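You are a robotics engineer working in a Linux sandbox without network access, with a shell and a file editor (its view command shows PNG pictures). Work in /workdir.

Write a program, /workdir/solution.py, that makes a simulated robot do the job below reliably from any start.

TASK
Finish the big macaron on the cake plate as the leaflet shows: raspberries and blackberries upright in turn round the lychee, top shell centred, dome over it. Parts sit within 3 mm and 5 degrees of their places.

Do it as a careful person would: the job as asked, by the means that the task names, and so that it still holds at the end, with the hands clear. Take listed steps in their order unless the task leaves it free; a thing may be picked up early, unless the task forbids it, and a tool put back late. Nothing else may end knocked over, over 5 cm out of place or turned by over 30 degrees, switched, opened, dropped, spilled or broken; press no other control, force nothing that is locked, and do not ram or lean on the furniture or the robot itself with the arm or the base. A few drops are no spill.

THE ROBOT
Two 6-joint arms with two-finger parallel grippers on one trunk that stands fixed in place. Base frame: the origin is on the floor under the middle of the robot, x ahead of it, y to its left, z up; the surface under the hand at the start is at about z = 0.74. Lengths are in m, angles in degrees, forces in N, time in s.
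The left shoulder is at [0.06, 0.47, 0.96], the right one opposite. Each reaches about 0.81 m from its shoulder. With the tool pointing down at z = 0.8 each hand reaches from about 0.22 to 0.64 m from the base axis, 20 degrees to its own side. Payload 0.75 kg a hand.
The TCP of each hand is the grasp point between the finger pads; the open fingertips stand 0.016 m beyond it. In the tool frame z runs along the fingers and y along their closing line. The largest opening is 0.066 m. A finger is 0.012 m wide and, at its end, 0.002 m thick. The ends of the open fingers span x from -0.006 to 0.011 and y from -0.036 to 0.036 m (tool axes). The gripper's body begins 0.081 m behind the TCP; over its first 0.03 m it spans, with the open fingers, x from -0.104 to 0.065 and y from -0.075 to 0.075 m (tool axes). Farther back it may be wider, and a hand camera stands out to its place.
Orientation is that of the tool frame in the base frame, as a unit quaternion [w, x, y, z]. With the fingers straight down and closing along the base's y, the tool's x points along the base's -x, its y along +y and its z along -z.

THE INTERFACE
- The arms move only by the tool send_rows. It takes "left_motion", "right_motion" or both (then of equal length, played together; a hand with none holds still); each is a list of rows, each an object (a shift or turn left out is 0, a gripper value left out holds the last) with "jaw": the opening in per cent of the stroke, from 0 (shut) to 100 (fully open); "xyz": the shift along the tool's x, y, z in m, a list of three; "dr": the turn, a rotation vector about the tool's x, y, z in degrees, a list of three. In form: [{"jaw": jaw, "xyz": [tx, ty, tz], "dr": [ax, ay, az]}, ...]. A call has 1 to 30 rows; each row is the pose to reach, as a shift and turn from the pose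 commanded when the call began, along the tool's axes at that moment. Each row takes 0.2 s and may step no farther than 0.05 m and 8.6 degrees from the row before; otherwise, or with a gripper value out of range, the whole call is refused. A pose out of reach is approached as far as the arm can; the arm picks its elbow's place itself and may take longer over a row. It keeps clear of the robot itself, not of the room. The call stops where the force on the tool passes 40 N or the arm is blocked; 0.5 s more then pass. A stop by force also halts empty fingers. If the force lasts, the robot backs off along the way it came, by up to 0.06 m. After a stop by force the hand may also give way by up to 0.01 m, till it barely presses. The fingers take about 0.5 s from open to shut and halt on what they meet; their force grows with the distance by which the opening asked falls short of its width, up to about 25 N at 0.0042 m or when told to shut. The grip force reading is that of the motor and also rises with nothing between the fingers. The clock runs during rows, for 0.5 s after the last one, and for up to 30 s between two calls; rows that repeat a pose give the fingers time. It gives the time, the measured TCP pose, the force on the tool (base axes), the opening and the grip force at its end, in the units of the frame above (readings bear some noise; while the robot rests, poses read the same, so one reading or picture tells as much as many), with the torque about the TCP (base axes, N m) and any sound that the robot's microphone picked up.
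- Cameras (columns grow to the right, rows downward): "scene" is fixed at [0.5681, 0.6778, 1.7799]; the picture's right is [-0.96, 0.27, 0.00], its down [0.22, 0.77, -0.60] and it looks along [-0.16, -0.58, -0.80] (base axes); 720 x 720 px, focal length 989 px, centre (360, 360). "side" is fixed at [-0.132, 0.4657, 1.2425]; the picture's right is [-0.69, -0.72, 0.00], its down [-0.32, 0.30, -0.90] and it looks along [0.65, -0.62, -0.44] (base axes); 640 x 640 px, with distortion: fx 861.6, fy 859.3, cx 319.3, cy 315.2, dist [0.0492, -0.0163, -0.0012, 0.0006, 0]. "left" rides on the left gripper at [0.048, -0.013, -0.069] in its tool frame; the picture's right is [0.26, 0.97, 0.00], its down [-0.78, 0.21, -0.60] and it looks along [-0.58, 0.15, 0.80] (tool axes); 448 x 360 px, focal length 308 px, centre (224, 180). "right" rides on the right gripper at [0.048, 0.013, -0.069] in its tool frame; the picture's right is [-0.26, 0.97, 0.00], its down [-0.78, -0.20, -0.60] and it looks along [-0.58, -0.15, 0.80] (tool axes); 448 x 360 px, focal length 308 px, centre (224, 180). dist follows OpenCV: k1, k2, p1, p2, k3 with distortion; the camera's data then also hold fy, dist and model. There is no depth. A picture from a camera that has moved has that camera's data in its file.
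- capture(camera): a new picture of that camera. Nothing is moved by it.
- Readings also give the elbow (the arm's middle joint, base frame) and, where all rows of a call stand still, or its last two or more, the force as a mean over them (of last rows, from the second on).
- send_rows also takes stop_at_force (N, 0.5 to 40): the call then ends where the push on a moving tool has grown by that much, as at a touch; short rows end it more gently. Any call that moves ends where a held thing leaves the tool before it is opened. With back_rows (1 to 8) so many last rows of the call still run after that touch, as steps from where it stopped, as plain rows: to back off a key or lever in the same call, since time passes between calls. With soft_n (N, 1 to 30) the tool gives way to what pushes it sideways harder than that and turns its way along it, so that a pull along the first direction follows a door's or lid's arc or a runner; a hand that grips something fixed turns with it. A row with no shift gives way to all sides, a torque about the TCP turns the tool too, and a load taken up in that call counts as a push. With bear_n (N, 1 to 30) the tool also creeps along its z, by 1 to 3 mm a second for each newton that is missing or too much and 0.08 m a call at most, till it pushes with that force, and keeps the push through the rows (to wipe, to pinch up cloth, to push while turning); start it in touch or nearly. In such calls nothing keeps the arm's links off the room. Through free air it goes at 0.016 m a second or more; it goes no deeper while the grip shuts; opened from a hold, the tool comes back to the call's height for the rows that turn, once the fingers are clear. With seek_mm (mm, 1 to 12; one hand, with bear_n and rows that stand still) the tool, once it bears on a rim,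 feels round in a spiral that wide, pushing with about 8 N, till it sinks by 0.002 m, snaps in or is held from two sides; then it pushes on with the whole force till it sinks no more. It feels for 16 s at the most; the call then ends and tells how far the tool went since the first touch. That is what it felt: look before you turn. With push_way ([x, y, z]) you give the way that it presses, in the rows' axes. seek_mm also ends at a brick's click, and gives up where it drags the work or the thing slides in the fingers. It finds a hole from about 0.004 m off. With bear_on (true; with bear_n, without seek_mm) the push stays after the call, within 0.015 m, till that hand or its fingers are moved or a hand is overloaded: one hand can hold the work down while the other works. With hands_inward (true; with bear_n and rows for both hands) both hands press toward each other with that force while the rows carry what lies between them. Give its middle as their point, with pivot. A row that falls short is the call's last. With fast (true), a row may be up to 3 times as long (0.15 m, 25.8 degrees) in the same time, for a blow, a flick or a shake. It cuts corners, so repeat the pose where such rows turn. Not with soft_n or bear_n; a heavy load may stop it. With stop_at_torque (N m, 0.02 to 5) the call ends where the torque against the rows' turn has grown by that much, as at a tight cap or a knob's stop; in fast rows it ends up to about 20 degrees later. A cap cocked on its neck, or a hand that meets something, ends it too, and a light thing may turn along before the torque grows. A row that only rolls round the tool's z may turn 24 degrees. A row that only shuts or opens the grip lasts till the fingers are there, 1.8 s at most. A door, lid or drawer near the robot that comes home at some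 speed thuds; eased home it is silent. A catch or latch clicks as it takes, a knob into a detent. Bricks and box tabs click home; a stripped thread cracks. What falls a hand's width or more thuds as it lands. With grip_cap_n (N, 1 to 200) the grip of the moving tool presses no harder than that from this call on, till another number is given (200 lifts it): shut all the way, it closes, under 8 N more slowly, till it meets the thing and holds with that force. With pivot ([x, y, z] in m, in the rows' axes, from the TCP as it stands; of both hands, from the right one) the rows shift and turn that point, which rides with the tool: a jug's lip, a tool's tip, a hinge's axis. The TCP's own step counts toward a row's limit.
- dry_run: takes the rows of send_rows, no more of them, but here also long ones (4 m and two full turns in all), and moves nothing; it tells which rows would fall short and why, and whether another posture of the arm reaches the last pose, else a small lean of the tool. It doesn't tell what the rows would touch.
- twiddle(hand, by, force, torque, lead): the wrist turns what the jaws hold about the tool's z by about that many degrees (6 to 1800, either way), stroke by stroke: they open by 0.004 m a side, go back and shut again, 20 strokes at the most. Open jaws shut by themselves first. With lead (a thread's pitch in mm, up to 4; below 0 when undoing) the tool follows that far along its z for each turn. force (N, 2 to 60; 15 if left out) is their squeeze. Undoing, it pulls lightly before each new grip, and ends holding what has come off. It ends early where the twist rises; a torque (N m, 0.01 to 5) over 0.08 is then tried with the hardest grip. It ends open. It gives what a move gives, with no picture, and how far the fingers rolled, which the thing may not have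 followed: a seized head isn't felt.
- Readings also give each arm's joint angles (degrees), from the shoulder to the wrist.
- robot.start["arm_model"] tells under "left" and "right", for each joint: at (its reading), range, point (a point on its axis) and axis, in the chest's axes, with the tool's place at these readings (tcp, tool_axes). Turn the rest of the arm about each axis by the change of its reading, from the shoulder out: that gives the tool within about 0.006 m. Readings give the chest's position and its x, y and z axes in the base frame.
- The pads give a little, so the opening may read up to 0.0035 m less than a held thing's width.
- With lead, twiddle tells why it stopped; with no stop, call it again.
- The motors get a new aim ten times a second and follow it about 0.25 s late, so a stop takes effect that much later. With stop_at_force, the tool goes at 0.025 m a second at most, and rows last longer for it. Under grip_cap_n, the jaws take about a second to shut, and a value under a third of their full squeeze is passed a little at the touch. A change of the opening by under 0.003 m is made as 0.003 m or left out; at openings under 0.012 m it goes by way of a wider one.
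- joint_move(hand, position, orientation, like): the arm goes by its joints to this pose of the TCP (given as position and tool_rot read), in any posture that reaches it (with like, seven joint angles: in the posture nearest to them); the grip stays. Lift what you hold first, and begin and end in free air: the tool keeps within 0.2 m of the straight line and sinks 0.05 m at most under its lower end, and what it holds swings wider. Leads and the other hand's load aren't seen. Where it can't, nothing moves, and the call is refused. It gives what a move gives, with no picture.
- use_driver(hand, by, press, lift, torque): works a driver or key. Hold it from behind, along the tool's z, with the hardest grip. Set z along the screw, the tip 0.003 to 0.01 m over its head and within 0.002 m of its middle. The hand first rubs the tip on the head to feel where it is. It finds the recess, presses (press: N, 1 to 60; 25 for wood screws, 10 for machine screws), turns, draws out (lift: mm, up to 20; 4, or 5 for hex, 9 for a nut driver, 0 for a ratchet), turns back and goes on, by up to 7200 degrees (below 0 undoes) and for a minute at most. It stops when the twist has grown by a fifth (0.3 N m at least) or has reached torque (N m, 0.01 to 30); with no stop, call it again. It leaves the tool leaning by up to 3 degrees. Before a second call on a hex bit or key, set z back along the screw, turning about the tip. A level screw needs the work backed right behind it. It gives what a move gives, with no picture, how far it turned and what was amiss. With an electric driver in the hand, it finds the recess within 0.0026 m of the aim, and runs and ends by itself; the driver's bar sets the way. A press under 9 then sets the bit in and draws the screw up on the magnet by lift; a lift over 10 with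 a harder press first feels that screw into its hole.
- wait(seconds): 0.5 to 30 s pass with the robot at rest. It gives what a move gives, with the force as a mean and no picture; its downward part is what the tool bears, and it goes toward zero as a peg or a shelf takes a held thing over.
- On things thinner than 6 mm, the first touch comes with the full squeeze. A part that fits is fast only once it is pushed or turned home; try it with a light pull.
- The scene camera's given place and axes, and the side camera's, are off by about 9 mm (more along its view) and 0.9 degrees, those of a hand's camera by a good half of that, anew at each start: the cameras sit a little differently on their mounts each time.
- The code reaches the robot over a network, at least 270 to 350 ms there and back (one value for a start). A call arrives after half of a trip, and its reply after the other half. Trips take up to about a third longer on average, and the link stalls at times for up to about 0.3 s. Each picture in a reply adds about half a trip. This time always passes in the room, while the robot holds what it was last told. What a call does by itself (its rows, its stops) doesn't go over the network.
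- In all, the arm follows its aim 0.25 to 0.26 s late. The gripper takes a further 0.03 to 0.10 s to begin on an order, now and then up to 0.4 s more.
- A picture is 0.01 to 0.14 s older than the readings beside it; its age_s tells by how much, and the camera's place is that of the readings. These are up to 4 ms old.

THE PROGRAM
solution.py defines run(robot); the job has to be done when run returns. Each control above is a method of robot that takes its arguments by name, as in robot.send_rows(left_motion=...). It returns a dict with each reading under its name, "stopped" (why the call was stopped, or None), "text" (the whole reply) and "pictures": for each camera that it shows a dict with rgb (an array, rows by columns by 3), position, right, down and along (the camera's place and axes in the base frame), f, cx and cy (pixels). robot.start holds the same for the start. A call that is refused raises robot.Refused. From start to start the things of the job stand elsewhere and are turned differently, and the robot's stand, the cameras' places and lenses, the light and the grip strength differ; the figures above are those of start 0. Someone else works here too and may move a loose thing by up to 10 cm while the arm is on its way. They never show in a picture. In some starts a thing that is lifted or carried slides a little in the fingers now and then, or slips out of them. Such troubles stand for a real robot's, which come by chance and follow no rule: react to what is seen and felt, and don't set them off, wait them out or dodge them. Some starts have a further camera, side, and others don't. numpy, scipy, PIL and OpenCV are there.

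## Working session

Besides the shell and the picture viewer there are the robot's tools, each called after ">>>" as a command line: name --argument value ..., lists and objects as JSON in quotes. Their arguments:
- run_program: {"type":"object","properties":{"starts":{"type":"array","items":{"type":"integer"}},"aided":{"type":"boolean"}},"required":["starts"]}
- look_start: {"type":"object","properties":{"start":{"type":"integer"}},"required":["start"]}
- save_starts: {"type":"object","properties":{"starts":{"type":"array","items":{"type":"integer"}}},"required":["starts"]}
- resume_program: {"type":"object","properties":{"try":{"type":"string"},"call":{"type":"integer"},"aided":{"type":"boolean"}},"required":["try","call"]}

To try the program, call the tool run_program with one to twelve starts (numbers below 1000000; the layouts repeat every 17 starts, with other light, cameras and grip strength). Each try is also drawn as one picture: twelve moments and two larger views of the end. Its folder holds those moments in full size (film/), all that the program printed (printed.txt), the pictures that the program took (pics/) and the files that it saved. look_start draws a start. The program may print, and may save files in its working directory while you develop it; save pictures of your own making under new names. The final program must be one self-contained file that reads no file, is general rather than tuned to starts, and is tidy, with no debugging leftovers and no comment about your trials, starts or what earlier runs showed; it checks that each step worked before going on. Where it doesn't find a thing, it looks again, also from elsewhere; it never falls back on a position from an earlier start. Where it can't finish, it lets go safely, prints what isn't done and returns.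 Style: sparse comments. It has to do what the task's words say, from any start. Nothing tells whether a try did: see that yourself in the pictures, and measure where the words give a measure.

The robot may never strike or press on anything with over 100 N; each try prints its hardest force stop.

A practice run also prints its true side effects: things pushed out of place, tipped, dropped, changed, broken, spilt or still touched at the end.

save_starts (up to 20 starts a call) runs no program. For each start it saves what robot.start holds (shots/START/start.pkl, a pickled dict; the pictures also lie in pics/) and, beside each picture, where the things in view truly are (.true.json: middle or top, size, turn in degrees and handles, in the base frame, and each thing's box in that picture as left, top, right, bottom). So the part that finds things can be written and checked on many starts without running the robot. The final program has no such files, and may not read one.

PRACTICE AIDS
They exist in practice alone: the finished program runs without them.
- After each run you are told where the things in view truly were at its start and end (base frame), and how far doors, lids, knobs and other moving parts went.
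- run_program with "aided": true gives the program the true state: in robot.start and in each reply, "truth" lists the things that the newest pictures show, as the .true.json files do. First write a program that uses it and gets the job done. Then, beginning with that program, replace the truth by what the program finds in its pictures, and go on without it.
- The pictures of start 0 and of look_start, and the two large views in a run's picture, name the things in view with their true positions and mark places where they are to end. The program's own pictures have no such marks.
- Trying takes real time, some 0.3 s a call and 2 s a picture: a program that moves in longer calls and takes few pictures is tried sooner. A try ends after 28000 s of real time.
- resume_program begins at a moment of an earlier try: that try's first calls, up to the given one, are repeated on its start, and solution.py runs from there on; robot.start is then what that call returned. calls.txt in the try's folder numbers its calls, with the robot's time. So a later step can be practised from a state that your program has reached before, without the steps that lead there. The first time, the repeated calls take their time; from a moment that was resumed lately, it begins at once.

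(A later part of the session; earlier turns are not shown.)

```bash
cd /workdir; for s in 114 131 144; do echo "== $s"; grep -nE "TROUBLE|plan|left the tool|sits 9|sits 10" runs/019_start$s/dbg.txt | cut -c1-200 | tail -22; done
```

```text
== 114
30:[71 191s] plan 1.063 left raspberry [0.4846 0.1646 0.744 ] 0 pick [  0.612 -35.738   6.      0.018] put [  0.327 -53.385   6.      0.007] seat 3 [0.4063 0.004  0.7701]
47:[92 238s] plan 1.567 left raspberry [0.5249 0.2709 0.744 ] 0 pick [  0.615 -23.199  12.      0.018] put [  0.454 -49.642  12.      0.007] seat 1 [0.454  0.0065 0.7697]
64:[113 278s] plan 1.975 left raspberry [0.4793 0.2152 0.744 ] 0 pick [  0.615 -31.294  12.      0.018] put [  0.862 -55.561  12.      0.007] seat 5 [ 0.4104 -0.0409  0.7693]
81:[130 311s] plan 3.258 left raspberry [0.4742 0.2658 0.744 ] 0 pick [  1.001 -44.25   17.      0.018] put [  1.257 -52.141  17.      0.007] seat 7 [ 0.4557 -0.039   0.7694]
108:[152 366s] plan 1.377 left blackberry [0.5807 0.2251 0.744 ] 0 pick [  0.615 -25.198  12.      0.018] put [  0.264 -67.377  12.      0.007] seat 4 [ 0.398  -0.0195  0.77  ]
125:[170 411s] plan 1.535 left blackberry [0.5758 0.2759 0.744 ] 0 pick [  0.612 -20.632   6.      0.018] put [  0.799 -20.839   6.      0.007] seat 2 [0.4308 0.0149 0.7693]
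142:[188 446s] plan 2.676 left blackberry [0.535  0.1695 0.744 ] 0 pick [  0.618 -32.33   17.      0.018] put [  1.058 -74.236  17.      0.007] seat 0 [ 0.4642 -0.0157  0.7685]
159:[205 479s] plan 4.078 left blackberry [0.5858 0.1744 0.744 ] 0 pick [  0.62  -29.354  22.      0.018] put [  1.783 -18.292  22.      0.007] seat 6 [ 0.4333 -0.0493  0.7694]
198:[226 531s] plan 1.451 left lychee [0.5299 0.2203 0.744 ] 0 pick [  0.288 -27.994  12.      0.018] put [  0.665 -46.813  12.      0.005] seat 8 [ 0.4302 -0.0179  0.7697]
236:[248 592s] plan 7.788 right top shell [ 0.6497 -0.0546  0.7427] 0 pick [ 0.911 41.156 42.     0.018] put [ 0.772 80.651 42.     0.012] seat 9 [ 0.4304 -0.0181  0.7909]
239:[253 607s] TROUBLE the right arm can't reach [ 0.65  -0.053  0.776]
270:[274 660s] plan 9.257 right top shell [ 0.6532 -0.0508  0.7441] 0 pick [ 1.106 23.242 46.     0.018] put [ 0.829 80.687 46.     0.012] seat 9 [ 0.4301 -0.0179  0.791 ]
282:[299 729s]   sits 9 top shell 3.646 0.7368
285:[303 745s]   sits 9 top shell 3.189 0.4702
288:[307 763s]   sits 9 top shell 3.592 0.4747
289:[307 763s] TROUBLE unseated 9
292:[307 763s] plan 0.7814 right top shell [ 0.4314 -0.021   0.7916] 0 pick [ 0.13  50.399 12.     0.018] put [ 0.153 50.518 12.     0.012] seat 9 [ 0.4326 -0.0176  0.792 ]
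307:[329 822s]   sits 9 top shell 2.122 0.7169
309:[329 822s] plan 0.5854 right dome [ 0.575  -0.2484  0.74  ] 0 pick [ 0.    23.272 12.     0.018] put [ 0.087 50.503 12.     0.014] seat 10 [ 0.4328 -0.0176  0.7504]
321:[351 872s]   sits 10 dome 1.024 0
== 131
165:[223 560s] plan 5.125 left blackberry [0.584  0.1743 0.744 ] 0 pick [  0.705 -29.44   26.      0.018] put [  2.081 -70.576  26.      0.007] seat 0 [ 0.5226 -0.0187  0.7694]
182:[245 604s] plan 7.092 left blackberry [0.5409 0.2512 0.744 ] 0 pick [  1.976 -72.473  30.      0.018] put [  2.002 -20.443  30.      0.007] seat 6 [ 0.4903 -0.0509  0.7704]
221:[266 661s] plan 3.159 left lychee [0.5283 0.2203 0.744 ] 0 pick [  0.576 -10.074  22.      0.018] put [  0.909 -42.638  22.      0.005] seat 8 [ 0.4909 -0.0194  0.7701]
259:[293 733s] plan 7.738 right top shell [ 0.6504 -0.0497  0.7436] 0 pick [ 0.976 35.452 42.     0.018] put [ 0.658 70.322 42.     0.012] seat 9 [ 0.4907 -0.0191  0.7911]
264:[302 757s] TROUBLE the right arm stopped: stopped in row 6 (right hand): the held thing left the tool; the commanded pose is now the measured one
295:[323 809s] plan 9.193 right top shell [ 0.6509 -0.0509  0.741 ] 0 pick [ 1.112 23.351 46.     0.018] put [ 0.759 76.322 46.     0.012] seat 9 [ 0.4906 -0.0193  0.7911]
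307:[349 875s]   sits 9 top shell 3.783 0.2631
310:[351 879s]   sits 9 top shell 3.965 0.5753
313:[355 900s]   sits 9 top shell 4.006 0.3733
314:[355 900s] TROUBLE unseated 9
317:[355 900s] plan 1.724 right top shell [ 0.4903 -0.0221  0.7912] 0 pick [ 0.257 46.16  17.     0.018] put [ 0.467 46.394 17.     0.012] seat 9 [ 0.4906 -0.0181  0.7911]
325:[367 931s] TROUBLE the right arm stopped: stopped in row 8 (right hand): the held thing left the tool; the commanded pose is now the measured one
356:[388 982s] plan 1.802 right top shell [ 0.4819 -0.1092  0.7502] 0 pick [ 0.126 40.546 17.     0.018] put [ 0.676 64.309 17.     0.012] seat 9 [ 0.4911 -0.0189  0.7912]
358:[391 995s] plan 4.728 right top shell [ 0.4851 -0.1101  0.7497] 13 pick [ 1.068 76.266 26.     0.018] put [ 0.864 46.309 14.     0.012] seat 9 [ 0.4911 -0.0189  0.7912]
370:[412 1042s]   sits 9 top shell 2.578 0.3811
373:[414 1045s]   sits 9 top shell 2.746 0.1247
376:[416 1048s]   sits 9 top shell 2.591 0.4677
377:[416 1048s] TROUBLE unseated 9
380:[416 1048s] plan 1.966 right top shell [ 0.4879 -0.0202  0.7917] 0 pick [ 0.134 46.439 22.     0.018] put [ 0.157 46.329 22.     0.012] seat 9 [ 0.4904 -0.0194  0.7916]
395:[437 1096s]   sits 9 top shell 1.525 0.5373
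397:[437 1096s] plan 1.747 right dome [ 0.5749 -0.2491  0.74  ] 0 pick [ 0.    23.222 17.     0.018] put [ 0.747 28.299 17.     0.014] seat 10 [ 0.4908 -0.0194  0.7506]
409:[459 1144s]   sits 10 dome 0.9667 0
== 144
34:[69 189s] plan 1.056 right raspberry [0.4132 0.0021 0.744 ] 0 pick [ 0.805 53.189  6.     0.018] put [ 0.127 41.47   6.     0.007] seat 3 [ 0.4476 -0.1273  0.7714]
51:[87 224s] plan 2.094 right raspberry [0.4223 0.0555 0.744 ] 0 pick [ 0.967 55.416 17.     0.018] put [ 0.128 38.469 17.     0.007] seat 1 [ 0.4926 -0.1261  0.7709]
68:[107 263s] plan 4.84 right raspberry [0.4292 0.1058 0.744 ] 0 pick [ 1.    57.33  30.     0.018] put [ 0.726  4.501 30.     0.007] seat 7 [ 0.4941 -0.1715  0.7705]
85:[126 306s] plan 4.122 left raspberry [0.4793 0.0988 0.744 ] 0 pick [  0.61  -41.519   6.      0.018] put [  0.888 -53.041   6.      0.007] seat None [0.4116 0.0026 0.744 ]
98:[144 347s] plan 1.085 right raspberry [0.4104 0.0029 0.7439] 0 pick [ 0.833 53.456  6.     0.018] put [ 0.127 37.365  6.     0.007] seat 5 [ 0.4495 -0.1724  0.7709]
125:[165 395s] plan 1.682 right blackberry [ 0.4655 -0.0016  0.744 ] 0 pick [ 0.951 49.113 12.     0.018] put [ 0.233 22.654 12.     0.007] seat 2 [ 0.4701 -0.1177  0.7715]
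142:[183 430s] plan 2.663 right blackberry [ 0.5157 -0.0086  0.744 ] 0 pick [ 1.283 45.344 17.     0.018] put [ 0.38  11.008 17.     0.007] seat 6 [ 0.4719 -0.1813  0.771 ]
152:[201 467s] TROUBLE the right hand doesn't get to its place
174:[225 536s] plan 2.824 right blackberry [ 0.5154 -0.0103  0.744 ] 0 pick [ 1.48  27.257 17.     0.018] put [ 0.344 11.024 17.     0.007] seat 6 [ 0.4714 -0.1815  0.7714]
191:[244 575s] plan 4.936 right blackberry [0.5228 0.0413 0.744 ] 0 pick [ 1.165 47.842 30.     0.018] put [ 0.657 65.908 30.     0.007] seat 0 [ 0.5031 -0.149   0.7704]
208:[262 615s] plan 4.29 left blackberry [0.5276 0.0948 0.744 ] 0 pick [  0.676 -38.748  12.      0.018] put [  0.615 -53.021  12.      0.007] seat None [0.4116 0.003  0.744 ]
221:[286 669s] plan 1.501 right blackberry [0.4113 0.0045 0.7438] 0 pick [ 0.905 53.481  6.     0.018] put [ 0.471 76.364  6.     0.007] seat 4 [ 0.4383 -0.1483  0.7706]
260:[308 720s] plan 2.833 right lychee [0.4724 0.0485 0.744 ] 0 pick [ 0.827 51.495 22.     0.018] put [ 0.331 49.931 22.     0.005] seat 8 [ 0.4708 -0.1497  0.7715]
298:[327 760s] plan 0.3375 right top shell [ 0.2907 -0.3341  0.7439] 0 pick [ 0.211 30.468  0.     0.018] put [ 0.127 37.934  0.     0.012] seat 9 [ 0.4709 -0.1496  0.7922]
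310:[343 794s]   sits 9 top shell 0.1217 0.3417
312:[343 794s] plan 5.796e-33 right dome [ 0.5047 -0.3465  0.74  ] 0 pick [ 0.    15.502  0.     0.018] put [ 0.    37.923  0.     0.014] seat 10 [ 0.4712 -0.1495  0.7522]
317:[356 818s] TROUBLE the right arm stopped: stopped in row 6 (right hand): the held thing left the tool; the commanded pose is now the measured one
322:[376 863s]   sits 9 top shell 0.1423 0.4248
324:[376 863s] plan 0.06612 right dome [ 0.5031 -0.3422  0.74  ] 0 pick [ 0.066 -1.937  0.     0.018] put [ 0.    37.94   0.     0.014] seat 10 [ 0.4711 -0.1493  0.7516]
336:[393 897s]   sits 10 dome 0.8345 0
```

```bash
cd /workdir; cat src/e_table.py src/f_plan.py
```

```text
# Seats on the plate: eight wells, then the lychee's well, the top shell's place and the dome's.
SEATS = np.vstack([WELLS + UP * WELL_FLOOR, np.outer([WELL_FLOOR, 0.051, 0.010], UP)])
CENTRE, TOP, COVER = 8, 9, 10
STOCK = {SHELL: 1, DOME: 1, RASPBERRY: 4, BLACKBERRY: 4, LYCHEE: 1}
FIELD, FIELD_HALF, FIELD_STEP = np.array([0.5, -0.05]), 0.5, 0.004
LEAFLET_WIDTH, LEAFLET_TOP, LEAFLET_SLOPE = 0.42, 1.005, 0.506


def level(R):
    return turn(UP * rad(bearing(R[:, 0])))


def outside(a, b):
    """Signed distance to the corner where both a and b are negative."""
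    return np.hypot(np.maximum(a, 0), np.maximum(b, 0)) + np.minimum(np.maximum(a, b), 0)


class Table:
    """The map of what stands on the table."""

    def __init__(self):
        self.plate = self.dish = self.leaflet = self.wood = None
        self.loose, self.seated, self.vanished = [], {}, []

    def parts(self):
        return self.loose + list(self.seated.values())

    def things(self):
        return self.parts() + ([self.plate] if self.plate else [])

    def lacking(self):
        """The kinds of which not all parts are on the map."""
        return [kind for kind, count in STOCK.items() if sum(part.kind is kind for part in self.parts()) < count]

    def seat(self, k):
        return self.plate.p + self.plate.R @ SEATS[k]

    def on_plate(self, p, radius=PLATE.radius):
        return self.plate is not None and gap(p, self.plate.p) < radius

    def on_cream(self, p):
        return self.on_plate(p, 0.047)

    def riders(self):
        return [part for part in self.parts() if self.on_plate(part.p)]

    def move_plate(self, p, R):
        for part in self.riders():
            part.p = p + R @ self.plate.R.T @ (part.p - self.plate.p)
        self.plate.p, self.plate.R = p, R

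    def beyond_dish(self, points):
        """How far the points lie outside the dish, seen from above."""
        if self.dish is None:
            return np.ones(len(points))
        return outside(*(np.abs((points - self.dish.p) @ self.dish.R)[:, :2].T - 0.071)) - 0.014

    def floor(self, kind, p):
        """The height at which a thing at p stands."""
        if kind.grip is None:
            return TABLE
        if not self.on_plate(p):
            return DISH_FLOOR if self.beyond_dish(p[None])[0] < 0 else TABLE
        if kind not in FRUIT:
            return self.seat(TOP if kind is SHELL else COVER)[2]
        return self.plate.p[2] + (WELL_FLOOR + 0.002 if self.on_cream(p) else 0.017 if self.on_plate(p, 0.062) else 0.010)

    def lowest(self, p):
        """How far above p the fingertips have to stay."""
        return 0.003 + (self.plate.p[2] + CREAM_TOP - p[2] if self.on_cream(p) else 0)

    def headroom(self, kind, p):
        """How much higher than usual a part at p is taken, so that the fingertips stay above the cream."""
        return max(0.0, self.lowest(p) - kind.grip.low)

    def before_leaflet(self, points):
        """Distance from the points to the leaflet, negative behind its face."""
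        if self.leaflet is None:
            return np.ones(len(points))
        ahead, aside, height = ((points - self.leaflet.p) @ self.leaflet.R).T
        return np.max([(LEAFLET_SLOPE * height - ahead) / np.hypot(1, LEAFLET_SLOPE),
                       np.abs(aside) - LEAFLET_WIDTH / 2, points[:, 2] - LEAFLET_TOP], axis=0)

    def room(self, points, gripped=None):
        """The least distance from the points to anything, beyond the margin which that thing needs."""
        x, y, z = points.T
        beyond = self.beyond_dish(points)
        room = min(z.min() - TABLE - 0.003, self.before_leaflet(points).min() - 0.008,
                   np.maximum(x - TRUNK_FRONT, z - TRUNK_TOP).min() - 0.012, np.maximum(y + 0.51, z - 0.83).min(),
                   outside(beyond, z - DISH_FLOOR).min() - 0.003,
                   outside(np.abs(beyond + 0.002) - 0.002, z - TABLE - 0.011).min() - 0.002)
        for thing in self.things():
            kind = thing.kind
            low = points[z < thing.p[2] + kind.height + 0.03] - thing.p
            r, height = norm(low[:, :2], axis=1), low[:, 2]
            if not len(r) or r.min() > kind.radius + 0.04:
                continue
            margin = 0.0 if thing is gripped or self.on_plate(thing.p) else 0.003 + 0.1 * kind.radius
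            for radius, top, rounding in kind.solids[int(thing is gripped):]:
                room = min(room, outside(r - radius + rounding, height - top + rounding).min() - rounding - margin)
        return room

    def bare(self, p, radius):
        """Whether the table top was seen to be empty all round p."""
        column, row = np.int32((p[:2] - FIELD + FIELD_HALF) / FIELD_STEP)
        n = int(radius / FIELD_STEP)
        return n <= min(row, column) and self.wood[row - n:row + n + 1, column - n:column + n + 1].mean() > 0.85

    def read_ground(self, views):
        """Maps the bare table top and the leaflet's foot, a straight border with paper behind it."""
        wood, seen, borders = 0, 0, []
        for view in views:
            colours = (ramp(view.rg + view.gb, -0.22, -0.12) * ramp(np.abs(view.rg), 0.16, 0.1) * ramp(view.green, 0.3, 0.5),
                       PLATE.colour(view) * ramp(view.green, 0.7, 0.95))
            (near, valid, grid), (paper, _, _) = (view.from_above(colour, FIELD, FIELD_HALF, TABLE, FIELD_STEP)
                                                  for colour in colours)
            wood, seen = wood + near, seen + valid
            borders.append(np.roll(near, 2, 1) * np.roll(paper, -2, 1))
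        self.wood, border = wood / np.maximum(seen, 0.5), np.max(borders, axis=0)
        for thing in filter(None, (self.dish, self.plate)):
            border[norm(grid[..., :2] - thing.p[:2], axis=-1) < 1.25 * thing.kind.blob] = 0
        evidence = np.float32(border * ramp(grid[..., 0], 0.95, 0.8) - np.roll(self.wood, -8, 1))
        best, middle = 0.08, (len(border) - 1) / 2
        for yaw in range(-30, 31):
            turned = cv2.warpAffine(evidence, cv2.getRotationMatrix2D((middle, middle), yaw, 1), evidence.shape)
            score = cv2.blur(turned, (3, int(LEAFLET_WIDTH / FIELD_STEP)), borderType=cv2.BORDER_CONSTANT) * LEAFLET_WIDTH
            if score.max() > best:
                best, R = score.max(), turn(UP * rad(yaw))
                row, column = np.unravel_index(score.argmax(), score.shape)
                self.leaflet = Thing(None, at(FIELD, TABLE) + R @ [column - middle, row - middle, 0] * FIELD_STEP, R)
        dbg('leaflet', best, self.leaflet and (self.leaflet.p, bearing(self.leaflet.R[:, 0])))

    def stood(self, view, kind, p):
        """A thing that was sighted at p, moved along the line of sight till it stands on the floor there."""
        z = self.floor(kind, p)
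        return Thing(kind, at(view.slide(p + UP * kind.middle, z + kind.middle), z))

    def candidates(self, views, kind):
        """Sightings of one kind over all views, the most trustworthy first."""
        z = TABLE + 0.002 * (kind.grip is not None)
        found = [(match.merit() * view.scale(match.p) ** 0.3, view, match) for view in views
                 for match in view.find(kind, view.middle(), 0.45, z, 0.005, 14 if kind in FRUIT else 4)]
        things = [Thing(kind, match.p if kind is SHELL else self.stood(view, kind, match.p).p, level(match.R))
                  for _, view, match in sorted(found, key=lambda entry: -entry[0])]
        return [thing for thing in things if self.before_leaflet(thing.p[None])[0] > -0.01
                and TRUNK_FRONT < thing.p[0] < 0.79 and -0.56 < thing.p[1] < 0.4
                and not any(other.kind is kind and gap(other.p, thing.p) < 0.012 for other in self.vanished)]

    def read(self, views):
        """Draws the map anew from pictures; what lies on the plate rides along with it."""
        self.loose = [part for part in self.loose if self.on_plate(part.p)]
        for again in (False, True):
            plate = next(iter(self.candidates(views, PLATE)), None)
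            if plate and self.plate:
                self.move_plate(plate.p, self.plate.R)
            self.plate = self.plate or plate
            dishes = [dish for dish in self.candidates(views, DISH) if not self.on_plate(dish.p, 0.12)]
            self.dish = next(iter(dishes), self.dish)
            if not again:
                self.read_ground(views)
        for kind in self.lacking():
            for thing in self.candidates(views, kind):
                if kind in self.lacking() and all(gap(thing.p, other.p) > other.kind.radius + 0.007 for other in self.things()):
                    self.loose.append(thing)

    def fit_plate(self, view, search=False, rise=0.0015, lean=0.1, drift=0.02):
        """The plate's pose from its rim, the cream's edge and the empty wells."""
        view = view.without(self.parts())
        body = [PLATE.outlines[0], CREAM_EDGE]
        wells = [edge for k, edge in enumerate(WELL_EDGES) if k not in self.seated]
        match = view.fit(body, self.plate.p, self.plate.R, 0.02 if search else 0.005, rise, lean, drift=drift)
        yaws = np.arange(-20, 21, 5) if search and len(wells) > 1 else [0]
        return max((view.fit(body + wells, match.p, turn(UP * rad(yaw)) @ match.R, 0.002, rise, lean,
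                             3 if search else 0.5, drift) for yaw in yaws), key=Match.merit)

    def track_plate(self, view, held=None, search=False, drift=0.02):
        """Puts the plate's place right: True if that worked, False if it is gone, None if the view can't tell.

        Through the dome's glass the top shell tells the place.
        """
        view = view.without([held] if held else [])
        domes = [part for part in self.riders() + [held] if part and part.kind is DOME]
        if domes and TOP in self.seated:
            shell = Outline((self.seated[TOP].points() - self.plate.p) @ self.plate.R, 72, unpink=0.03)
            match = view.without(domes).fit([shell], self.plate.p, self.plate.R, 0.02 if search else 0.005, 0.0005,
                                            drift=drift)
        else:
            match = self.fit_plate(view, search, min(drift, 0.0015), drift=drift)
        dbg(' plate', (match.p - self.plate.p) * 1e3, bearing((match.R @ self.plate.R.T)[:, 0]), match.seen, match.support)
        if match.good(0.08) and abs(match.p[2] - TABLE) < 0.008:
            self.move_plate(match.p, level(match.R))
            return True
        return None if match.seen < 0.15 or match.support > 0.35 else False

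    def sight(self, view, thing, half=0.0):
        """The part as the view shows it, within half of its place, or None."""
        kind, z = thing.kind, thing.p[2]
        view = view.without(other for other in self.parts()
                            if other is not thing and norm(other.centre() - view.p) < norm(thing.centre() - view.p))
        starts = [thing] + [Thing(kind, p, thing.R) for p in (view.blobs(kind, thing.p, half, z, 3) if half else [])]
        if kind is LYCHEE and self.on_cream(thing.p):
            if angle((view.p - thing.p) / norm(view.p - thing.p), UP) > 28:
                return thing
            match = view.scan(LYCHEE_ON_CREAM, thing.p, 0.0035)
            dbg(' scan', (match.p - thing.p) * 1e3, match.seen, match.support)
            return match.thing(kind) if match.support > 0.42 else None
        match = Match(thing.p, thing.R)
        if kind not in BERRIES or not self.on_cream(thing.p):
            R, lean = (np.eye(3), 2.5) if kind is SHELL else (thing.R, 0)
            match = max((view.fit(kind.outlines, start.base(), R, 0.004, 0.004, lean) for start in starts), key=Match.merit)
        seen = match.thing(kind) if match.good() else None
        if seen and kind is not SHELL:
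            seen.p = view.settle(kind, seen.p, z)
        dbg(' outline', kind.name, seen and (seen.p - thing.p) * 1e3, (match.p[2] - z) * 1e3, match.seen, match.support, seen and view.coloured(kind, seen.p))
        for start in ([seen] if seen else starts[:2]) if kind in BERRIES else []:
            pattern = BerryPatch(view, start.centre()).pose(0.0015 if seen else 0.004, thing.R)
            dbg(' pattern', kind.name, (pattern.thing(kind).p - thing.p) * 1e3, pattern.thing(kind).lean(), pattern.seen, pattern.support, view.coloured(kind, pattern.thing(kind).p))
            if pattern.support > 0.3:
                place = at(view.slide(pattern.thing(kind).centre(), z + kind.middle), z)
                seen = Thing(kind, seen.p if seen else place, pattern.R)
                break
        near = seen and norm(seen.p - thing.p) < half + 0.006
        return seen if near and view.coloured(kind, seen.p) > 0.3 else None

    def find_strays(self, view):
        """Adds the parts that lie on the plate or right beside it but are not on the map."""
        for kind in self.lacking():
            z = self.floor(kind, self.plate.p)
            for p in view.without(self.riders()).blobs(kind, self.plate.p, PLATE.radius + 0.012, z, 5):
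                seen = kind in self.lacking() and self.sight(view, self.stood(view, kind, p))
                if seen and all(norm(seen.centre() - other.centre()) > 0.015 for other in self.parts()):
                    self.loose.append(seen)


HOVER = 0.028
# How much wider than a part the jaws may stand to take it, and what that costs.
APPROACHES = ((0.018, 0), (0.012, 1.5), (0.007, 4))
TILTS = (0, 6, 12, 17, 22, 26, 30, 34, 38, 42, 46, 50)
RIGHTING_TILTS = sorted(range(-46, 57, 6), key=abs)
LEANING, LYING = 10, 40

# A place to put a part: a seat on the plate, or a resting place on the way.
Goal = namedtuple("Goal", "p seat cost", defaults=(None, 0.0))
# How the tool stands over a part, and how much wider than the part the jaws are.
Stance = namedtuple("Stance", "cost yaw tilt spare", defaults=(0, 0, 0))
# One pick and one put by one arm.
Leg = namedtuple("Leg", "cost arm thing pick goal put", defaults=(None,) * 5)
Attempt = namedtuple("Attempt", "arm p stance")


def watch_offset(R, hover):
    """From where a part is looked at: above it and drawn back along the fingers."""
    return UP * hover - at(R[:, 2], 0) * min(hover, HOVER) * 1.2


def cheapest(options):
    return min(options, key=lambda option: option.cost)


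class Planner:
    """Chooses arm, tilt and yaw for moving a part, given the map as it is now and the attempts that failed."""

    def __init__(self, table, arms, failures):
        self.table, self.arms, self.failures, self.known = table, arms, failures, {}

    def stance_at(self, arm, thing, p, yaw, tilt, picking):
        """What it costs to take or leave the thing at p with the tool standing so."""
        grip, R = thing.kind.grip, facing(yaw, tilt)
        hover = HOVER if picking else grip.hover
        tool = p + UP * self.table.headroom(thing.kind, p) - R @ grip.base(tilt)
        postures = []
        for offset in (UP * 0, UP * hover / 2, UP * hover, watch_offset(R, hover)):
            postures.append(arm.joints_for(tool + offset, R, exact=False))
            if postures[-1] is None:
                return Stance(np.inf)
        there, target = copy.copy(self.table), Thing(thing.kind, p)
        there.loose = [other for other in there.loose if other is not thing] + [target]
        wrist, elbow = min(q[4] for q in postures), postures[0][2]
        cost = 2 * ramp(wrist, rad(35), rad(10)) ** 2 + (1.5 if picking else 3) * ramp(elbow, rad(65), rad(25)) ** 2
        for spare, extra in APPROACHES if picking else ((grip.release, 0),):
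            room = min(there.room(arm.outline(q, grip.width + spare), target) for q in postures)
            if room >= 0:
                return Stance(cost + extra + 2 * ramp(room, 0.004, 0) ** 2, yaw, tilt, spare)
        return Stance(np.inf)

    def stance(self, arm, thing, p, tilt, picking, axis=UP):
        """The cheapest stance at this tilt; the jaws close across the part's axis."""
        key = (arm.side, id(thing), tuple(p), tilt, picking, tuple(axis))
            yaws = bearing(p - arm.chain.shoulder) + np.arange(-150, 151, 6)
            skews = np.abs([facing(yaw)[:, 1] @ axis for yaw in yaws])
            costs = ((yaws - yaws.mean()) / 70) ** 2 * (1 + abs(tilt) / 20) + (skews / 0.12) ** 2
            for failure in self.failures:
                if failure.arm is arm and gap(failure.p, p) < 0.015 and abs(failure.stance.tilt - tilt) < 3:
                    costs += 2 * (np.abs(wrap(yaws - failure.stance.yaw)) < 15)
            best = Stance(np.inf)
            for cost, yaw in sorted(zip(costs[skews < 0.4], yaws[skews < 0.4])):
                if cost >= best.cost:
                    break
                option = self.stance_at(arm, thing, p, yaw, tilt, picking)
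                best = cheapest([best, option._replace(cost=option.cost + cost)])
            self.known[key] = best

    def leg(self, thing, source, goals, limit=np.inf):
        """The cheapest way to take the thing, standing or leaning like source, and set it upright at a goal."""
        leaning = source.lean() > LEANING
        axis, best = source.R[:, 2] if leaning else UP, Leg(limit)
        goals = [goal for goal in goals if all(other is thing or gap(other.p, goal.p) > other.kind.radius
                                               + thing.kind.radius for other in self.table.loose)]
        for tilt, arm in itertools.product(RIGHTING_TILTS if leaning else TILTS, self.arms):
            if (tilt / 17) ** 2 >= best.cost:
                break
            pick = self.stance(arm, thing, source.p, tilt, True, axis)
            for put_tilt, goal in itertools.product(RIGHTING_TILTS if leaning else [tilt], goals):
                left = angle(facing(0, put_tilt) @ facing(pick.yaw, tilt).T @ axis, UP)
                cost = pick.cost + (max(abs(tilt), abs(put_tilt)) / 17) ** 2 + (left / 6) ** 2 + goal.cost
                if cost < best.cost and left < (27 if goal.seat is None else 12):
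                    put = self.stance(arm, thing, goal.p, put_tilt, False)
                    best = cheapest([best, Leg(cost + put.cost, arm, thing, pick, goal, put)])
        return best if best.arm else Leg(np.inf)

    def resting_places(self, thing):
        """Free places where a part can wait, the nearest first: in the dish if it fits, else on the table."""
        table, kind, goals = self.table, thing.kind, []
        if kind in FRUIT and table.dish:
            spots = itertools.product(np.linspace(-0.054, 0.054, 5), repeat=2)
            goals += [Goal(at(table.dish.p + table.dish.R @ [x, y, 0], DISH_FLOOR), cost=2.5) for x, y in spots]
        spots = [np.array([x, y, TABLE]) for x in np.arange(0.26, 0.6, 0.04) for y in np.arange(-0.38, 0.15, 0.04)]
        goals += [Goal(spot, cost=12.0) for spot in spots if table.bare(spot, kind.radius + 0.025)]
        others = [other for other in table.things() if other is not thing]
        return sorted((goal for goal in goals if gap(goal.p, thing.p) > 0.04
                       and all(gap(goal.p, other.p) > other.kind.radius + kind.radius + 0.016 for other in others)),
                      key=lambda goal: gap(goal.p, thing.p))

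    def next_leg(self, things, goals):
        """The first leg of the cheapest way to get one of the things to one of the goals."""
        for thing in things:
            if thing.lean() > LYING:
                return self.righting_leg(thing)
        best = Leg(np.inf)
        for thing in things:
            best = cheapest([best, self.leg(thing, thing, goals, best.cost)])
        total = best.cost
        for thing in things:
            def stretch(place):
                return sum(max(0.55, min(max(gap(arm.chain.shoulder, p) for p in (place.p, end)) for arm in self.arms))
                           for end in (thing.p, goals[0].p))

            places = sorted(self.resting_places(thing), key=stretch) if total > 2.5 else []
            for cost in sorted({place.cost for place in places}):
                for place in [place for place in places if place.cost == cost][:3]:
                    first = self.leg(thing, thing, [place], total)
                    second = self.leg(thing, Thing(thing.kind, place.p), goals, total - first.cost) if first.arm else first
                    if first.cost + second.cost < total:
                        best, total = first, first.cost + second.cost
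        return best

    def righting_leg(self, berry):
        """Stands a lying berry up, or else lays it down where and as one of the hands can do that."""
        places = sorted(self.resting_places(berry),
                        key=lambda place: min(abs(gap(place.p, arm.chain.shoulder) - 0.47) for arm in self.arms))
        places = [place for cost in {place.cost for place in places} for place in [p for p in places if p.cost == cost][:6]]
        best = self.leg(berry, berry, ([] if self.table.on_plate(berry.p) else [Goal(berry.p)]) + places)
        for place, arm, way in itertools.product(places if best.arm is None else [], self.arms, (0, 180)):
            head = bearing(place.p - arm.chain.shoulder) + way
            laid = Thing(berry.kind, place.p, turn(UP * rad(head)) @ turn([0, rad(115), 0]))
            second = self.leg(berry, laid, [Goal(place.p)], best.cost)
            for carrier, tilt in itertools.product(self.arms if second.arm else [], TILTS):
                pick = self.stance(carrier, berry, berry.p, tilt, True, berry.R[:, 2])
                put = self.stance_at(carrier, berry, place.p, pick.yaw + head - bearing(berry.R[:, 2]), tilt, False)
                cost = pick.cost + put.cost + (tilt / 17) ** 2 + second.cost
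                best = cheapest([best, Leg(cost, carrier, berry, pick, place, put)])
        return best

    def way_back(self, leg):
        """A leg that sets the part in the hand down again: where it was taken, or else beside the plate."""
        for place in self.resting_places(leg.thing) if self.table.on_plate(leg.thing.p) else []:
            put = self.stance(leg.arm, leg.thing, place.p, leg.put.tilt, False)
            if put.cost < 8:
                return leg._replace(goal=place, put=put)
        return leg._replace(goal=Goal(leg.thing.p), put=leg.pick)

    def clearance(self, arm, q, width):
        """The room that the hand and its load have in a posture."""
        points = arm.outline(q, width)
        if arm.load:
            load = arm.carried(q)
            points = np.vstack([points, load.kind.hull @ load.R.T + load.base()])
        return self.table.room(points)

    def route(self, arm, goal, width):
        """Joint waypoints to the goal posture, no higher than it takes to keep clear of everything."""
        ends = [(arm.pose(q)[0], self.clearance(arm, q, width)) for q in (arm.q, goal)]
        best = (-np.inf, None)
        for rise in (0, 0.015, 0.03, 0.05, 0.07, 0.1, 0.13, 0.17, 0.22):
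            z = min(p[2] for p, _ in ends) + rise
            path, slack, least = [arm.q, arm.raised(arm.q, z), arm.raised(goal, z), goal], np.inf, np.inf
            for a, b in zip(path, path[1:]):
                for q in np.linspace(a, b, int(np.abs(b - a).max() / rad(2)) + 2):
                    wanted = min(0.012, *(near + 0.15 * norm(arm.pose(q)[0] - p) for p, near in ends))
                    room = self.clearance(arm, q, width)
                    slack, least = min(slack, room - wanted), min(least, room)
            if slack > best[0] + 1e-4 and (slack > -0.004 or least > 0):
                best = (slack, [b for a, b in zip(path, path[1:]) if np.abs(b - a).max() > 1e-6])
            if slack > -0.001:
                break
        if best[1] is None:
            raise Trouble(f"no clear way for the {arm.side} arm")
        return best[1]

    def viewpoint(self, target, options):
        """The first of the options (arm, aside, tilt, distance) that aims a camera at the target from free air."""
        for arm, aside, tilt, distance in options:
            offset, axes = arm.camera_on_tool(arm.mount)
            R = facing(bearing(target - arm.chain.shoulder) + aside, tilt)
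            q = arm.joints_for(target - R @ (offset + axes[:, 2] * distance), R)
            if q is not None and self.clearance(arm, q, STROKE) > 0.025:
                return arm, q
        return None, None

    def lookout(self, leg, view):
        """A posture near the goal from which much of the plate shows past the wide part in the hand."""
        arm, kind, best = leg.arm, leg.thing.kind, (-np.inf, None)
        for tilt, back, aside, rise in itertools.product({leg.put.tilt, 0}, (0, 0.04, 0.08), (0, -0.05, 0.05), (0, 0.03)):
            R, shift = facing(leg.put.yaw, tilt), turn(UP * rad(leg.put.yaw)) @ [-back, aside, rise]
            q = arm.joints_for(leg.goal.p + UP * (kind.middle + kind.grip.hover) + shift - R @ arm.load.centre, R)
            if q is not None and self.clearance(arm, q, arm.width) > 0.012:
                trial = copy.copy(view)
                trial.motors = q - arm.joint_error
                trial = arm.place_camera(trial).without([arm.carried(q)] + self.table.parts())
                merit = trial.shows(self.table.plate.points()).mean() - 1.5 * norm(shift) - abs(tilt - leg.put.tilt) / 300
                best = max(best, (merit, q), key=lambda option: option[0])
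        return best[1]
```

```bash
cd /workdir; cat src/c_vision.py src/c_x_berry.py; ls runs/019_start131 runs/019_start131/film
```

```text
def wood_colour(rgb):
    """Share and colour of the table top in a picture; it serves as the white balance."""
    pixels = cv2.blur(rgb.astype(np.float32), (5, 5))[::3, ::3].reshape(-1, 3) + 5
    rg, gb = np.log(pixels[:, 0] / pixels[:, 1]), np.log(pixels[:, 1] / pixels[:, 2])
    wood = (rg > 0.05) & (rg < 0.36) & (gb > 0.18) & (gb < 0.6) & (rg + gb > 0.36) & (pixels[:, 0] > 70)
    return wood.mean(), np.median(pixels[wood] if wood.any() else pixels, axis=0)


class Match:
    """A fitted pose; seen is the share of the outline in view, support the share of that on edges."""

    def __init__(self, p, R, seen=0.0, support=0.0):
        self.p, self.R, self.seen, self.support = p, R, seen, support

    def merit(self):
        return self.seen * self.support ** 2

    def good(self, seen=0.25):
        return self.seen > seen and self.support > 0.55

    def thing(self, kind):
        return Thing(kind, self.p + (self.R[:, 2] - UP) * kind.middle, self.R)


class View:
    """One picture, with colours relative to the table top, and the pose of its camera."""

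    def __init__(self, picture, wood):
        rgb = cv2.GaussianBlur((picture["rgb"].astype(np.float32) + 5) / np.float32(wood), (0, 0), 0.6)
        self.red, self.green, blue = cv2.split(rgb)
        self.rg, self.gb = np.log(self.red / self.green), np.log(self.green / blue)
        self.channels = {"green": self.green, "light": np.log(self.green), "dark": -np.log(self.green),
                         "cool": -self.gb, "warm": self.rg + self.gb, "unpink": self.gb - self.rg, "unred": -self.rg,
                         "finger": np.minimum(self.red, 0.75)}
        self.f = picture["f"]
        self.centre = np.array([picture["cx"], picture["cy"]]) - 0.5
        self.p = np.array(picture["position"], float)
        self.R = tidy(np.array([picture["right"], picture["down"], picture["along"]]).T)
        self.hidden = np.zeros(self.red.shape, np.uint8)
        self.arm = None

    def pixels(self, local):
        return local[..., :2] / np.maximum(local[..., 2:], 1e-3) * self.f + self.centre

    def project(self, points):
        return self.pixels((points - self.p) @ self.R)

    def scale(self, point):
        return self.f / max((point - self.p) @ self.R[:, 2], 1e-3)

    def slide(self, point, z):
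        """Where the line of sight through a point meets the height z."""
        return self.p + (point - self.p) * (z - self.p[2]) / (point[2] - self.p[2])

    def settle(self, kind, p, z):
        """Where a thing stands, its distance weighed between its size in the picture and the floor z."""
        ray = p + UP * kind.middle - self.p
        size, floor = (0.008 + 0.05 * MM / kind.blob) ** -2, (ray[2] / MM) ** 2
        return p + ray * floor / (size + floor) * (z - p[2]) / ray[2]

    def middle(self):
        return self.slide(self.p + self.R[:, 2], TABLE)

    def sample(self, image, uv, outside=0.0):
        return map_coordinates(image, [uv[..., 1], uv[..., 0]], order=1, cval=outside, output=np.float32)

    def shows(self, points):
        return self.sample(self.hidden, self.project(points), 1) < 0.01

    def hide(self, points, margin=2):
        hull = cv2.convexHull(np.int32(np.clip(self.project(points), -3000, 3000).round()))
        cv2.fillConvexPoly(self.hidden, hull, 1)
        cv2.polylines(self.hidden, [hull], True, 1, 2 * margin)

    def hide_trunk(self):
        rows, columns = np.ogrid[:self.hidden.shape[0], :self.hidden.shape[1]]
        ahead, up = (((columns - self.centre[0]) * self.R[k, 0] + (rows - self.centre[1]) * self.R[k, 1]) / self.f
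                     + self.R[k, 2] for k in (0, 2))
        self.hidden[(self.p[2] - TRUNK_TOP) * ahead < (self.p[0] - TRUNK_FRONT) * up] |= self.p[2] > TRUNK_TOP

    def without(self, things):
        """A copy in which these things are hidden too."""
        view = copy.copy(self)
        view.hidden = self.hidden.copy()
        for thing in things:
            if self.scale(thing.p) < self.f / 0.03:
                view.hide(thing.points())
        return view

    def from_above(self, image, centre, half, z, step):
        """The picture laid on a level plane: rows run along y, columns along x."""
        line = np.arange(-half, half + step / 2, step)
        grid = np.stack(np.broadcast_arrays(centre[0] + line, centre[1] + line[:, None], z), -1)
        uv = self.project(grid).astype(np.float32)
        valid = cv2.remap(np.float32(self.hidden == 0), uv, None, cv2.INTER_LINEAR)
        return cv2.remap(np.float32(image), uv, None, cv2.INTER_LINEAR) * valid, valid, grid

    def contour(self, points, count):
        """Evenly spaced points on the silhouette, with their outward normals in the picture."""
        uv = self.project(points)
        hull = cv2.convexHull(np.float32(uv), returnPoints=False).ravel()
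        hull = np.r_[hull, hull[0]]
        sides = np.diff(uv[hull], axis=0)
        lengths = np.maximum(norm(sides, axis=1), 1e-9)
        ends = np.cumsum(lengths)
        along = (np.arange(count) + 0.5) * ends[-1] / count
        k = np.searchsorted(ends, along)
        left = ((ends[k] - along) / lengths[k])[:, None]
        return points[hull[k]] * left + points[hull[k + 1]] * (1 - left), sides[k, ::-1] * [1, -1] / lengths[k, None]

    def edges(self, channel, uv, normals, span, rise):
        """The steepest rise within span pixels along each normal, and whether there is one."""
        steps = np.arange(-span - 1, span + 1.01, 0.25)
        lines = uv[:, None] + steps[:, None] * normals[:, None]
        values = self.sample(self.channels[channel], lines, np.nan)
        values[self.sample(self.hidden, lines, 1) > 0.5] = np.nan
        slope = values[:, 8:] - values[:, :-8]
        best = np.nan_to_num(slope, nan=-9).argmax(1)
        k, rows = np.clip(best, 1, slope.shape[1] - 2), np.arange(len(uv))
        before, peak, after = slope[rows, k - 1], slope[rows, k], slope[rows, k + 1]
        found = (k == best) & (peak > rise) & np.isfinite(before + after)
        shift = np.where(found, 0.125 * (before - after) / np.minimum(before - 2 * peak + after, -1e-9), 0)
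        return uv + (steps[4:-4][k] + shift)[:, None] * normals, found, np.isfinite(slope[:, slope.shape[1] // 2])

    def pulls(self, outline, p, R, span):
        """Per outline point: the pixels to its edge, how a shift and turn change that, found, in view."""
        points, normals = self.contour(outline.points @ R.T + p, outline.count)
        uv, local = self.project(points), (points - self.p) @ self.R
        edges, found = uv, False
        for channel, rise in outline.rises.items():
            others, more, visible = self.edges(channel, uv, normals, np.ceil(span), rise)
            edges, found = np.where(more[:, None], others, edges), found | more
        pull = np.c_[normals, -(normals * local[:, :2]).sum(1) / local[:, 2]] * self.f / local[:, 2:] @ self.R.T
        return ((edges - uv) * normals).sum(1), np.c_[pull, np.cross(points - p, pull)], found, visible

    def scan(self, outline, p, reach):
        """The level shift within reach under which an upright outline lies best on its edges."""
        line = np.linspace(-reach, reach, 29)
        shifts = np.array([(x, y, 0) for x in line for y in line if np.hypot(x, y) <= reach])
        points, normals = self.contour(outline.points + p, outline.count)
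        uv, ((channel, rise),) = self.project(points + shifts[:, None]), outline.rises.items()
        inner, outer = (self.sample(self.channels[channel], uv + way * normals) for way in (-1, 1))
        shown = self.sample(self.hidden, uv, 1) < 0.5
        score = (np.tanh((outer - inner) / rise) * shown).mean(1)
        return Match(p + shifts[score.argmax()], np.eye(3), shown[score.argmax()].mean(), score.max())

    def coloured(self, kind, p):
        """How much of a thing standing at p has its colour."""
        shares = (0.7, 0.9) if kind is PLATE else (0.25, 0.55)
        spots = np.vstack([ring(12) * kind.blob * share for share in shares]) + p + UP * kind.middle
        spots = spots[self.shows(spots)]
        return float(self.sample(kind.colour(self), self.project(spots)).mean()) if len(spots) > 3 else 0.0

    def blobs(self, kind, centre, half, z, most=8):
        """Places where a patch of the thing's colour and size stands out, the clearest first."""
        step = kind.blob / 8
        colour, valid, grid = self.from_above(kind.colour(self), centre, half + 2 * kind.blob, z + kind.middle, step)
        inner, outer = (cv2.GaussianBlur(colour, (0, 0), s) / (cv2.GaussianBlur(valid, (0, 0), s) + 0.1)
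                        for s in (4.5, 10))
        score = inner - outer
        peaks = (score == cv2.dilate(score, np.ones((11, 11)))) & (score > 0.07)
        peaks &= norm(grid[..., :2] - centre[:2], axis=-1) < half
        return [at(point, z) for point in grid[peaks][np.argsort(-score[peaks])][:most]]

    def find(self, kind, centre, half, z, rise=0.003, most=8):
        """The things of one kind that stand within half of centre, at about the height z."""
        found = []
        for p in self.blobs(kind, centre, half, z, most):
            match = max((self.fit(kind.outlines[:1], p, turn(UP * rad(yaw)), 0.3 * kind.blob + MM, rise,
                                  lean=1.5 * (kind.blob > 0.04), spin=20 * (len(kind.yaws) > 1))
                         for yaw in kind.yaws), key=Match.merit)
            if (match.good(0.4) and self.coloured(kind, match.p) > 0.4
                    and abs(match.p[2] - z) < 4 * rise + MM and all(gap(match.p, m.p) > kind.blob for m in found)):
                found.append(match)
        return found

    def fit(self, outlines, p, R=np.eye(3), reach=0.004, rise=0.0, lean=0.0, spin=0.0, drift=0.02):
        """Fits outlines to the picture's edges, starting within reach of p.

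        drift and rise (m), lean and spin (degrees) tell how far the place, height, tilt and yaw may be off.
        """
        loose = np.maximum([drift, drift, rise, rad(lean), rad(lean), rad(spin)], 1e-6)
        moved = np.zeros(6)
        span = max(reach * self.scale(p), 2.5)
        for left in range(9, -1, -1):
            if self.scale(p) > self.f / 0.03:
                return Match(p, R)
            parts = [self.pulls(outline, p, R, span) for outline in outlines]
            miss, J, found, visible = (np.concatenate(column) for column in zip(*parts))
            if left == 0 or found.sum() < 6:
                break
            step, width = np.zeros(6), max(0.7, span / 4)
            for soft in (3, 1.5, 1, 1):
                weighted = J.T * (found / (1 + ((miss - J @ step) / (soft * width)) ** 2) / width ** 2)
                step = np.linalg.solve(weighted @ J + np.diag(loose ** -2), weighted @ miss - moved / loose ** 2)
            p, R, moved = p + step[:3], turn(step[3:]) @ R, moved + step
            if span <= 2.5 and norm(step[:3]) < 0.1 * MM and norm(step[3:]) < rad(0.2):
                break
            span = max(2.5, span * 0.55)
        close = (found & (np.abs(miss) < max(1.0, 0.7 * MM * self.scale(p))))[visible]
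        return Match(p, R, visible.mean(), close.mean() if len(close) else 0.0)


# A berry's drupelets about its centre, ring by ring: count, phase, radius and height in mm.
DRUPELETS = np.vstack([ring(count, phase * np.pi / count) * radius + UP * (height - 10)
                       for count, phase, radius, height in ((5, 1, 2.6, 18.8), (9, 0, 5.1, 16.2), (11, 1, 6.6, 13.3),
                                                            (12, 0, 7.1, 9.6), (12, 1, 6.9, 6.0), (10, 0, 5.6, 2.5))])
DRUPELET = 2.35
SPOTS = np.linspace(-16, 16, 97, dtype=np.float32)
CORE = np.s_[12:-12:2, 12:-12:2]


def detail(image, mask, blur):
    """The fine pattern of an image within a mask."""
    mask = np.atleast_3d(np.float32(mask))
    fine, coarse = (np.atleast_3d(cv2.GaussianBlur(np.atleast_3d(np.float32(image)) * mask, (0, 0), s))
                    / np.atleast_3d(cv2.GaussianBlur(mask, (0, 0), s) + 1e-4) for s in (blur, 3.5))
    return np.squeeze((fine - coarse) * mask)


def draw_berry(R, shift, distance):
    """Shadings of a berry seen along z on the grid of SPOTS, and the inside of its silhouette."""
    centres = DRUPELETS @ R.T
    centres = np.float32(centres[centres[:, 2] < 3.5] + shift)
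    x, y = ((SPOTS[:, None] * (1 + centres[:, 2] / distance) - centres[:, k]) / DRUPELET for k in (0, 1))
    z = np.sqrt(np.maximum((1 - x * x) - (y * y)[:, None], 0))
    nearest = ((z > 0) * (99 - centres[:, 2] + DRUPELET * z)).argmax(-1)
    rows, columns = np.indices(nearest.shape)
    z = z[rows, columns, nearest]
    x, y = x[columns, nearest] * (z > 0), y[rows, nearest] * (z > 0)
    inside = cv2.erode(cv2.dilate(np.uint8(z > 0), np.ones((3, 3))), np.ones((7, 7))) > 0
    peak = np.square(z * z)
    return np.dstack([peak * peak, np.square(1 - z) * (1 - z), z, x, y, x * peak, y * peak]), inside


@functools.cache
def berry_gallery(count=700):
    """A berry drawn from all sides: its turns, its patterns and their masks."""
    turns = [turn([np.arccos(1 - (2 * k + 1) / count), 0, 0]) @ turn(UP * 2.39996 * k) for k in range(count)]
    drawn = (draw_berry(R, np.zeros(3), 115) for R in turns)
    patterns, masks = zip(*[(detail(shadings[..., 0] + 2.5 * shadings[..., 1], inside, 1.1)[CORE].ravel(),
                             inside[CORE].ravel()) for shadings, inside in drawn])
    return np.array(turns), np.array(patterns), np.float32(masks)


class BerryPatch:
    """The picture round a berry, from which its pose is read by the pattern of its drupelets."""

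    def __init__(self, view, centre):
        self.centre, self.distance = centre, norm(centre - view.p) / MM
        along = (centre - view.p) / norm(centre - view.p)
        right = np.cross(view.R[:, 1], along)
        self.axes = tidy(np.array([right, np.cross(along, right), along]).T)
        uv = view.project(centre + (SPOTS[:, None] * self.axes[:, 0] + SPOTS[:, None, None] * self.axes[:, 1]) * MM)
        light = np.log(view.sample(view.green, uv, 1) + 0.03)
        self.shown = (view.sample(view.hidden, uv, 1) < 0.01) & (light < np.median(light[33:64, 33:64]) + 0.9)
        pattern = detail(light, self.shown, 0.6)
        self.pattern = pattern / (np.sqrt(cv2.GaussianBlur(pattern ** 2, (0, 0), 5)) + 0.02)

    def guesses(self, reach, allow):
        """Turns and shifts in the patch's axes at which the gallery fits, the best first."""
        turns, patterns, masks = berry_gallery()
        n = min(6, int(reach / MM * 1.5))
        steps = [(i, j) for i in range(-n, n + 1) for j in range(-n, n + 1) if i * i + j * j <= n * n + 1]
        guesses, chosen = [], []
        for roll in range(0, 360, 8):
            spin = turn(UP * rad(roll))
            allowed = np.flatnonzero(allow(self.axes @ spin @ turns))
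            if not len(allowed):
                continue
            turned = cv2.warpAffine(self.pattern, cv2.getRotationMatrix2D((48, 48), roll, 1), self.pattern.shape)
            cuts = np.array([np.roll(turned, (-2 * j, -2 * i), (0, 1))[CORE].ravel() for i, j in steps])
            scores = cuts @ patterns[allowed].T
            scores /= np.sqrt((cuts ** 2 @ masks[allowed].T + 1) * (patterns[allowed] ** 2).sum(1))
            for k in np.argsort(-scores.max(0))[:3]:
                shift = spin @ [*steps[scores[:, k].argmax()], 0] / 1.5
                guesses.append((scores[:, k].max(), spin @ turns[allowed[k]], shift))
        for _, turned, shift in sorted(guesses, key=lambda guess: -guess[0]):
            if len(chosen) < 14 and all(norm(turn_of(turned @ other.T)) > 0.2 for other, _ in chosen):
                chosen.append((turned, shift))
        return chosen

    def refine(self, turned, shift, axes, rounds):
        """Improves a guess by shifts and turns about the axes; support is how much of the pattern it explains."""
        nudges = np.vstack([np.c_[np.diag([0.25, 0.25, 3]), np.zeros((3, 3))], np.c_[0 * axes, 0.035 * axes]])
        for left in range(rounds, -1, -1):
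            shadings, inside = draw_berry(turned, shift, self.distance)
            mask = inside & self.shown
            if mask.sum() < 500:
                return Match(self.centre, np.eye(3))
            shadings, seen = detail(shadings, mask, 1.1)[mask], detail(self.pattern, mask, 0.3)[mask]
            weights = np.linalg.lstsq(shadings, seen, rcond=None)[0]
            miss = seen - shadings @ weights
            if left:
                more, less = (np.dstack([draw_berry(turn(x[3:]) @ turned, shift + x[:3], self.distance)[0] @ weights
                                         for x in way * nudges]) for way in (1, -1))
                J = detail(more - less, mask, 1.1)[mask] / 2
                step = np.linalg.solve(J.T @ J + np.diag(1 + 10 * nudges[:, 2]), J.T @ miss) @ nudges
                turned, shift = turn(step[3:]) @ turned, shift + step[:3]
        R = self.axes @ turned
        return Match(self.centre + (self.axes @ shift - R[:, 2] * 10) * MM, R, mask.sum() / inside.sum(),
                     1 - miss.var() / (seen.var() + 1e-9))

    def best(self, guesses, axes, count):
        guesses = sorted(guesses, key=lambda guess: -self.refine(*guess, axes, 0).support)[:count]
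        return max([self.refine(*guess, axes, 2) for guess in guesses], default=Match(self.centre, np.eye(3)),
                   key=lambda match: match.support * match.seen ** 0.5)

    def pose(self, reach, known):
        """The berry within reach of the patch's middle: upright or as known, unless another pose fits clearly better."""
        up, guesses = self.axes[2], []
        for turned, shift in self.guesses(reach, lambda turns: turns[:, 2, 2] > np.cos(rad(8))):
            righting = turn(np.cross(turned[:, 2], up))
            guesses.append((righting @ turned, shift + 7 * (righting[:, 2] - UP)))
        likely = self.best(guesses, up[None], 2)
        if angle(known[:, 2], UP) > 8:
            same = self.refine(self.axes.T @ known, np.zeros(3), np.eye(3), 4)
            likely = max(likely, same, key=lambda match: match.support)
        if likely.support > 0.5:
            return likely
        leaning = self.best(self.guesses(reach, lambda turns: turns[:, 2, 2] < np.cos(rad(8))), np.eye(3), 3)
        lead = leaning.support * min(1.0, leaning.seen / (likely.seen + 1e-6)) - likely.support
        if lead < 0.06 or angle(leaning.R[:, 2], likely.R[:, 2]) < 8:
            return likely
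        return leaning if lead > 0.14 else Match(self.centre, np.eye(3))


runs/019_start131:
calls.txt
dbg.txt
film
film.png
log.pkl
pics
printed.txt
solution.py

runs/019_start131/film:
00_0s.png
01_41s.png
02_83s.png
03_152s.png
04_206s.png
05_289s.png
06_360s.png
07_513s.png
08_631s.png
09_873s.png
10_1030s.png
11_1151s.png
```

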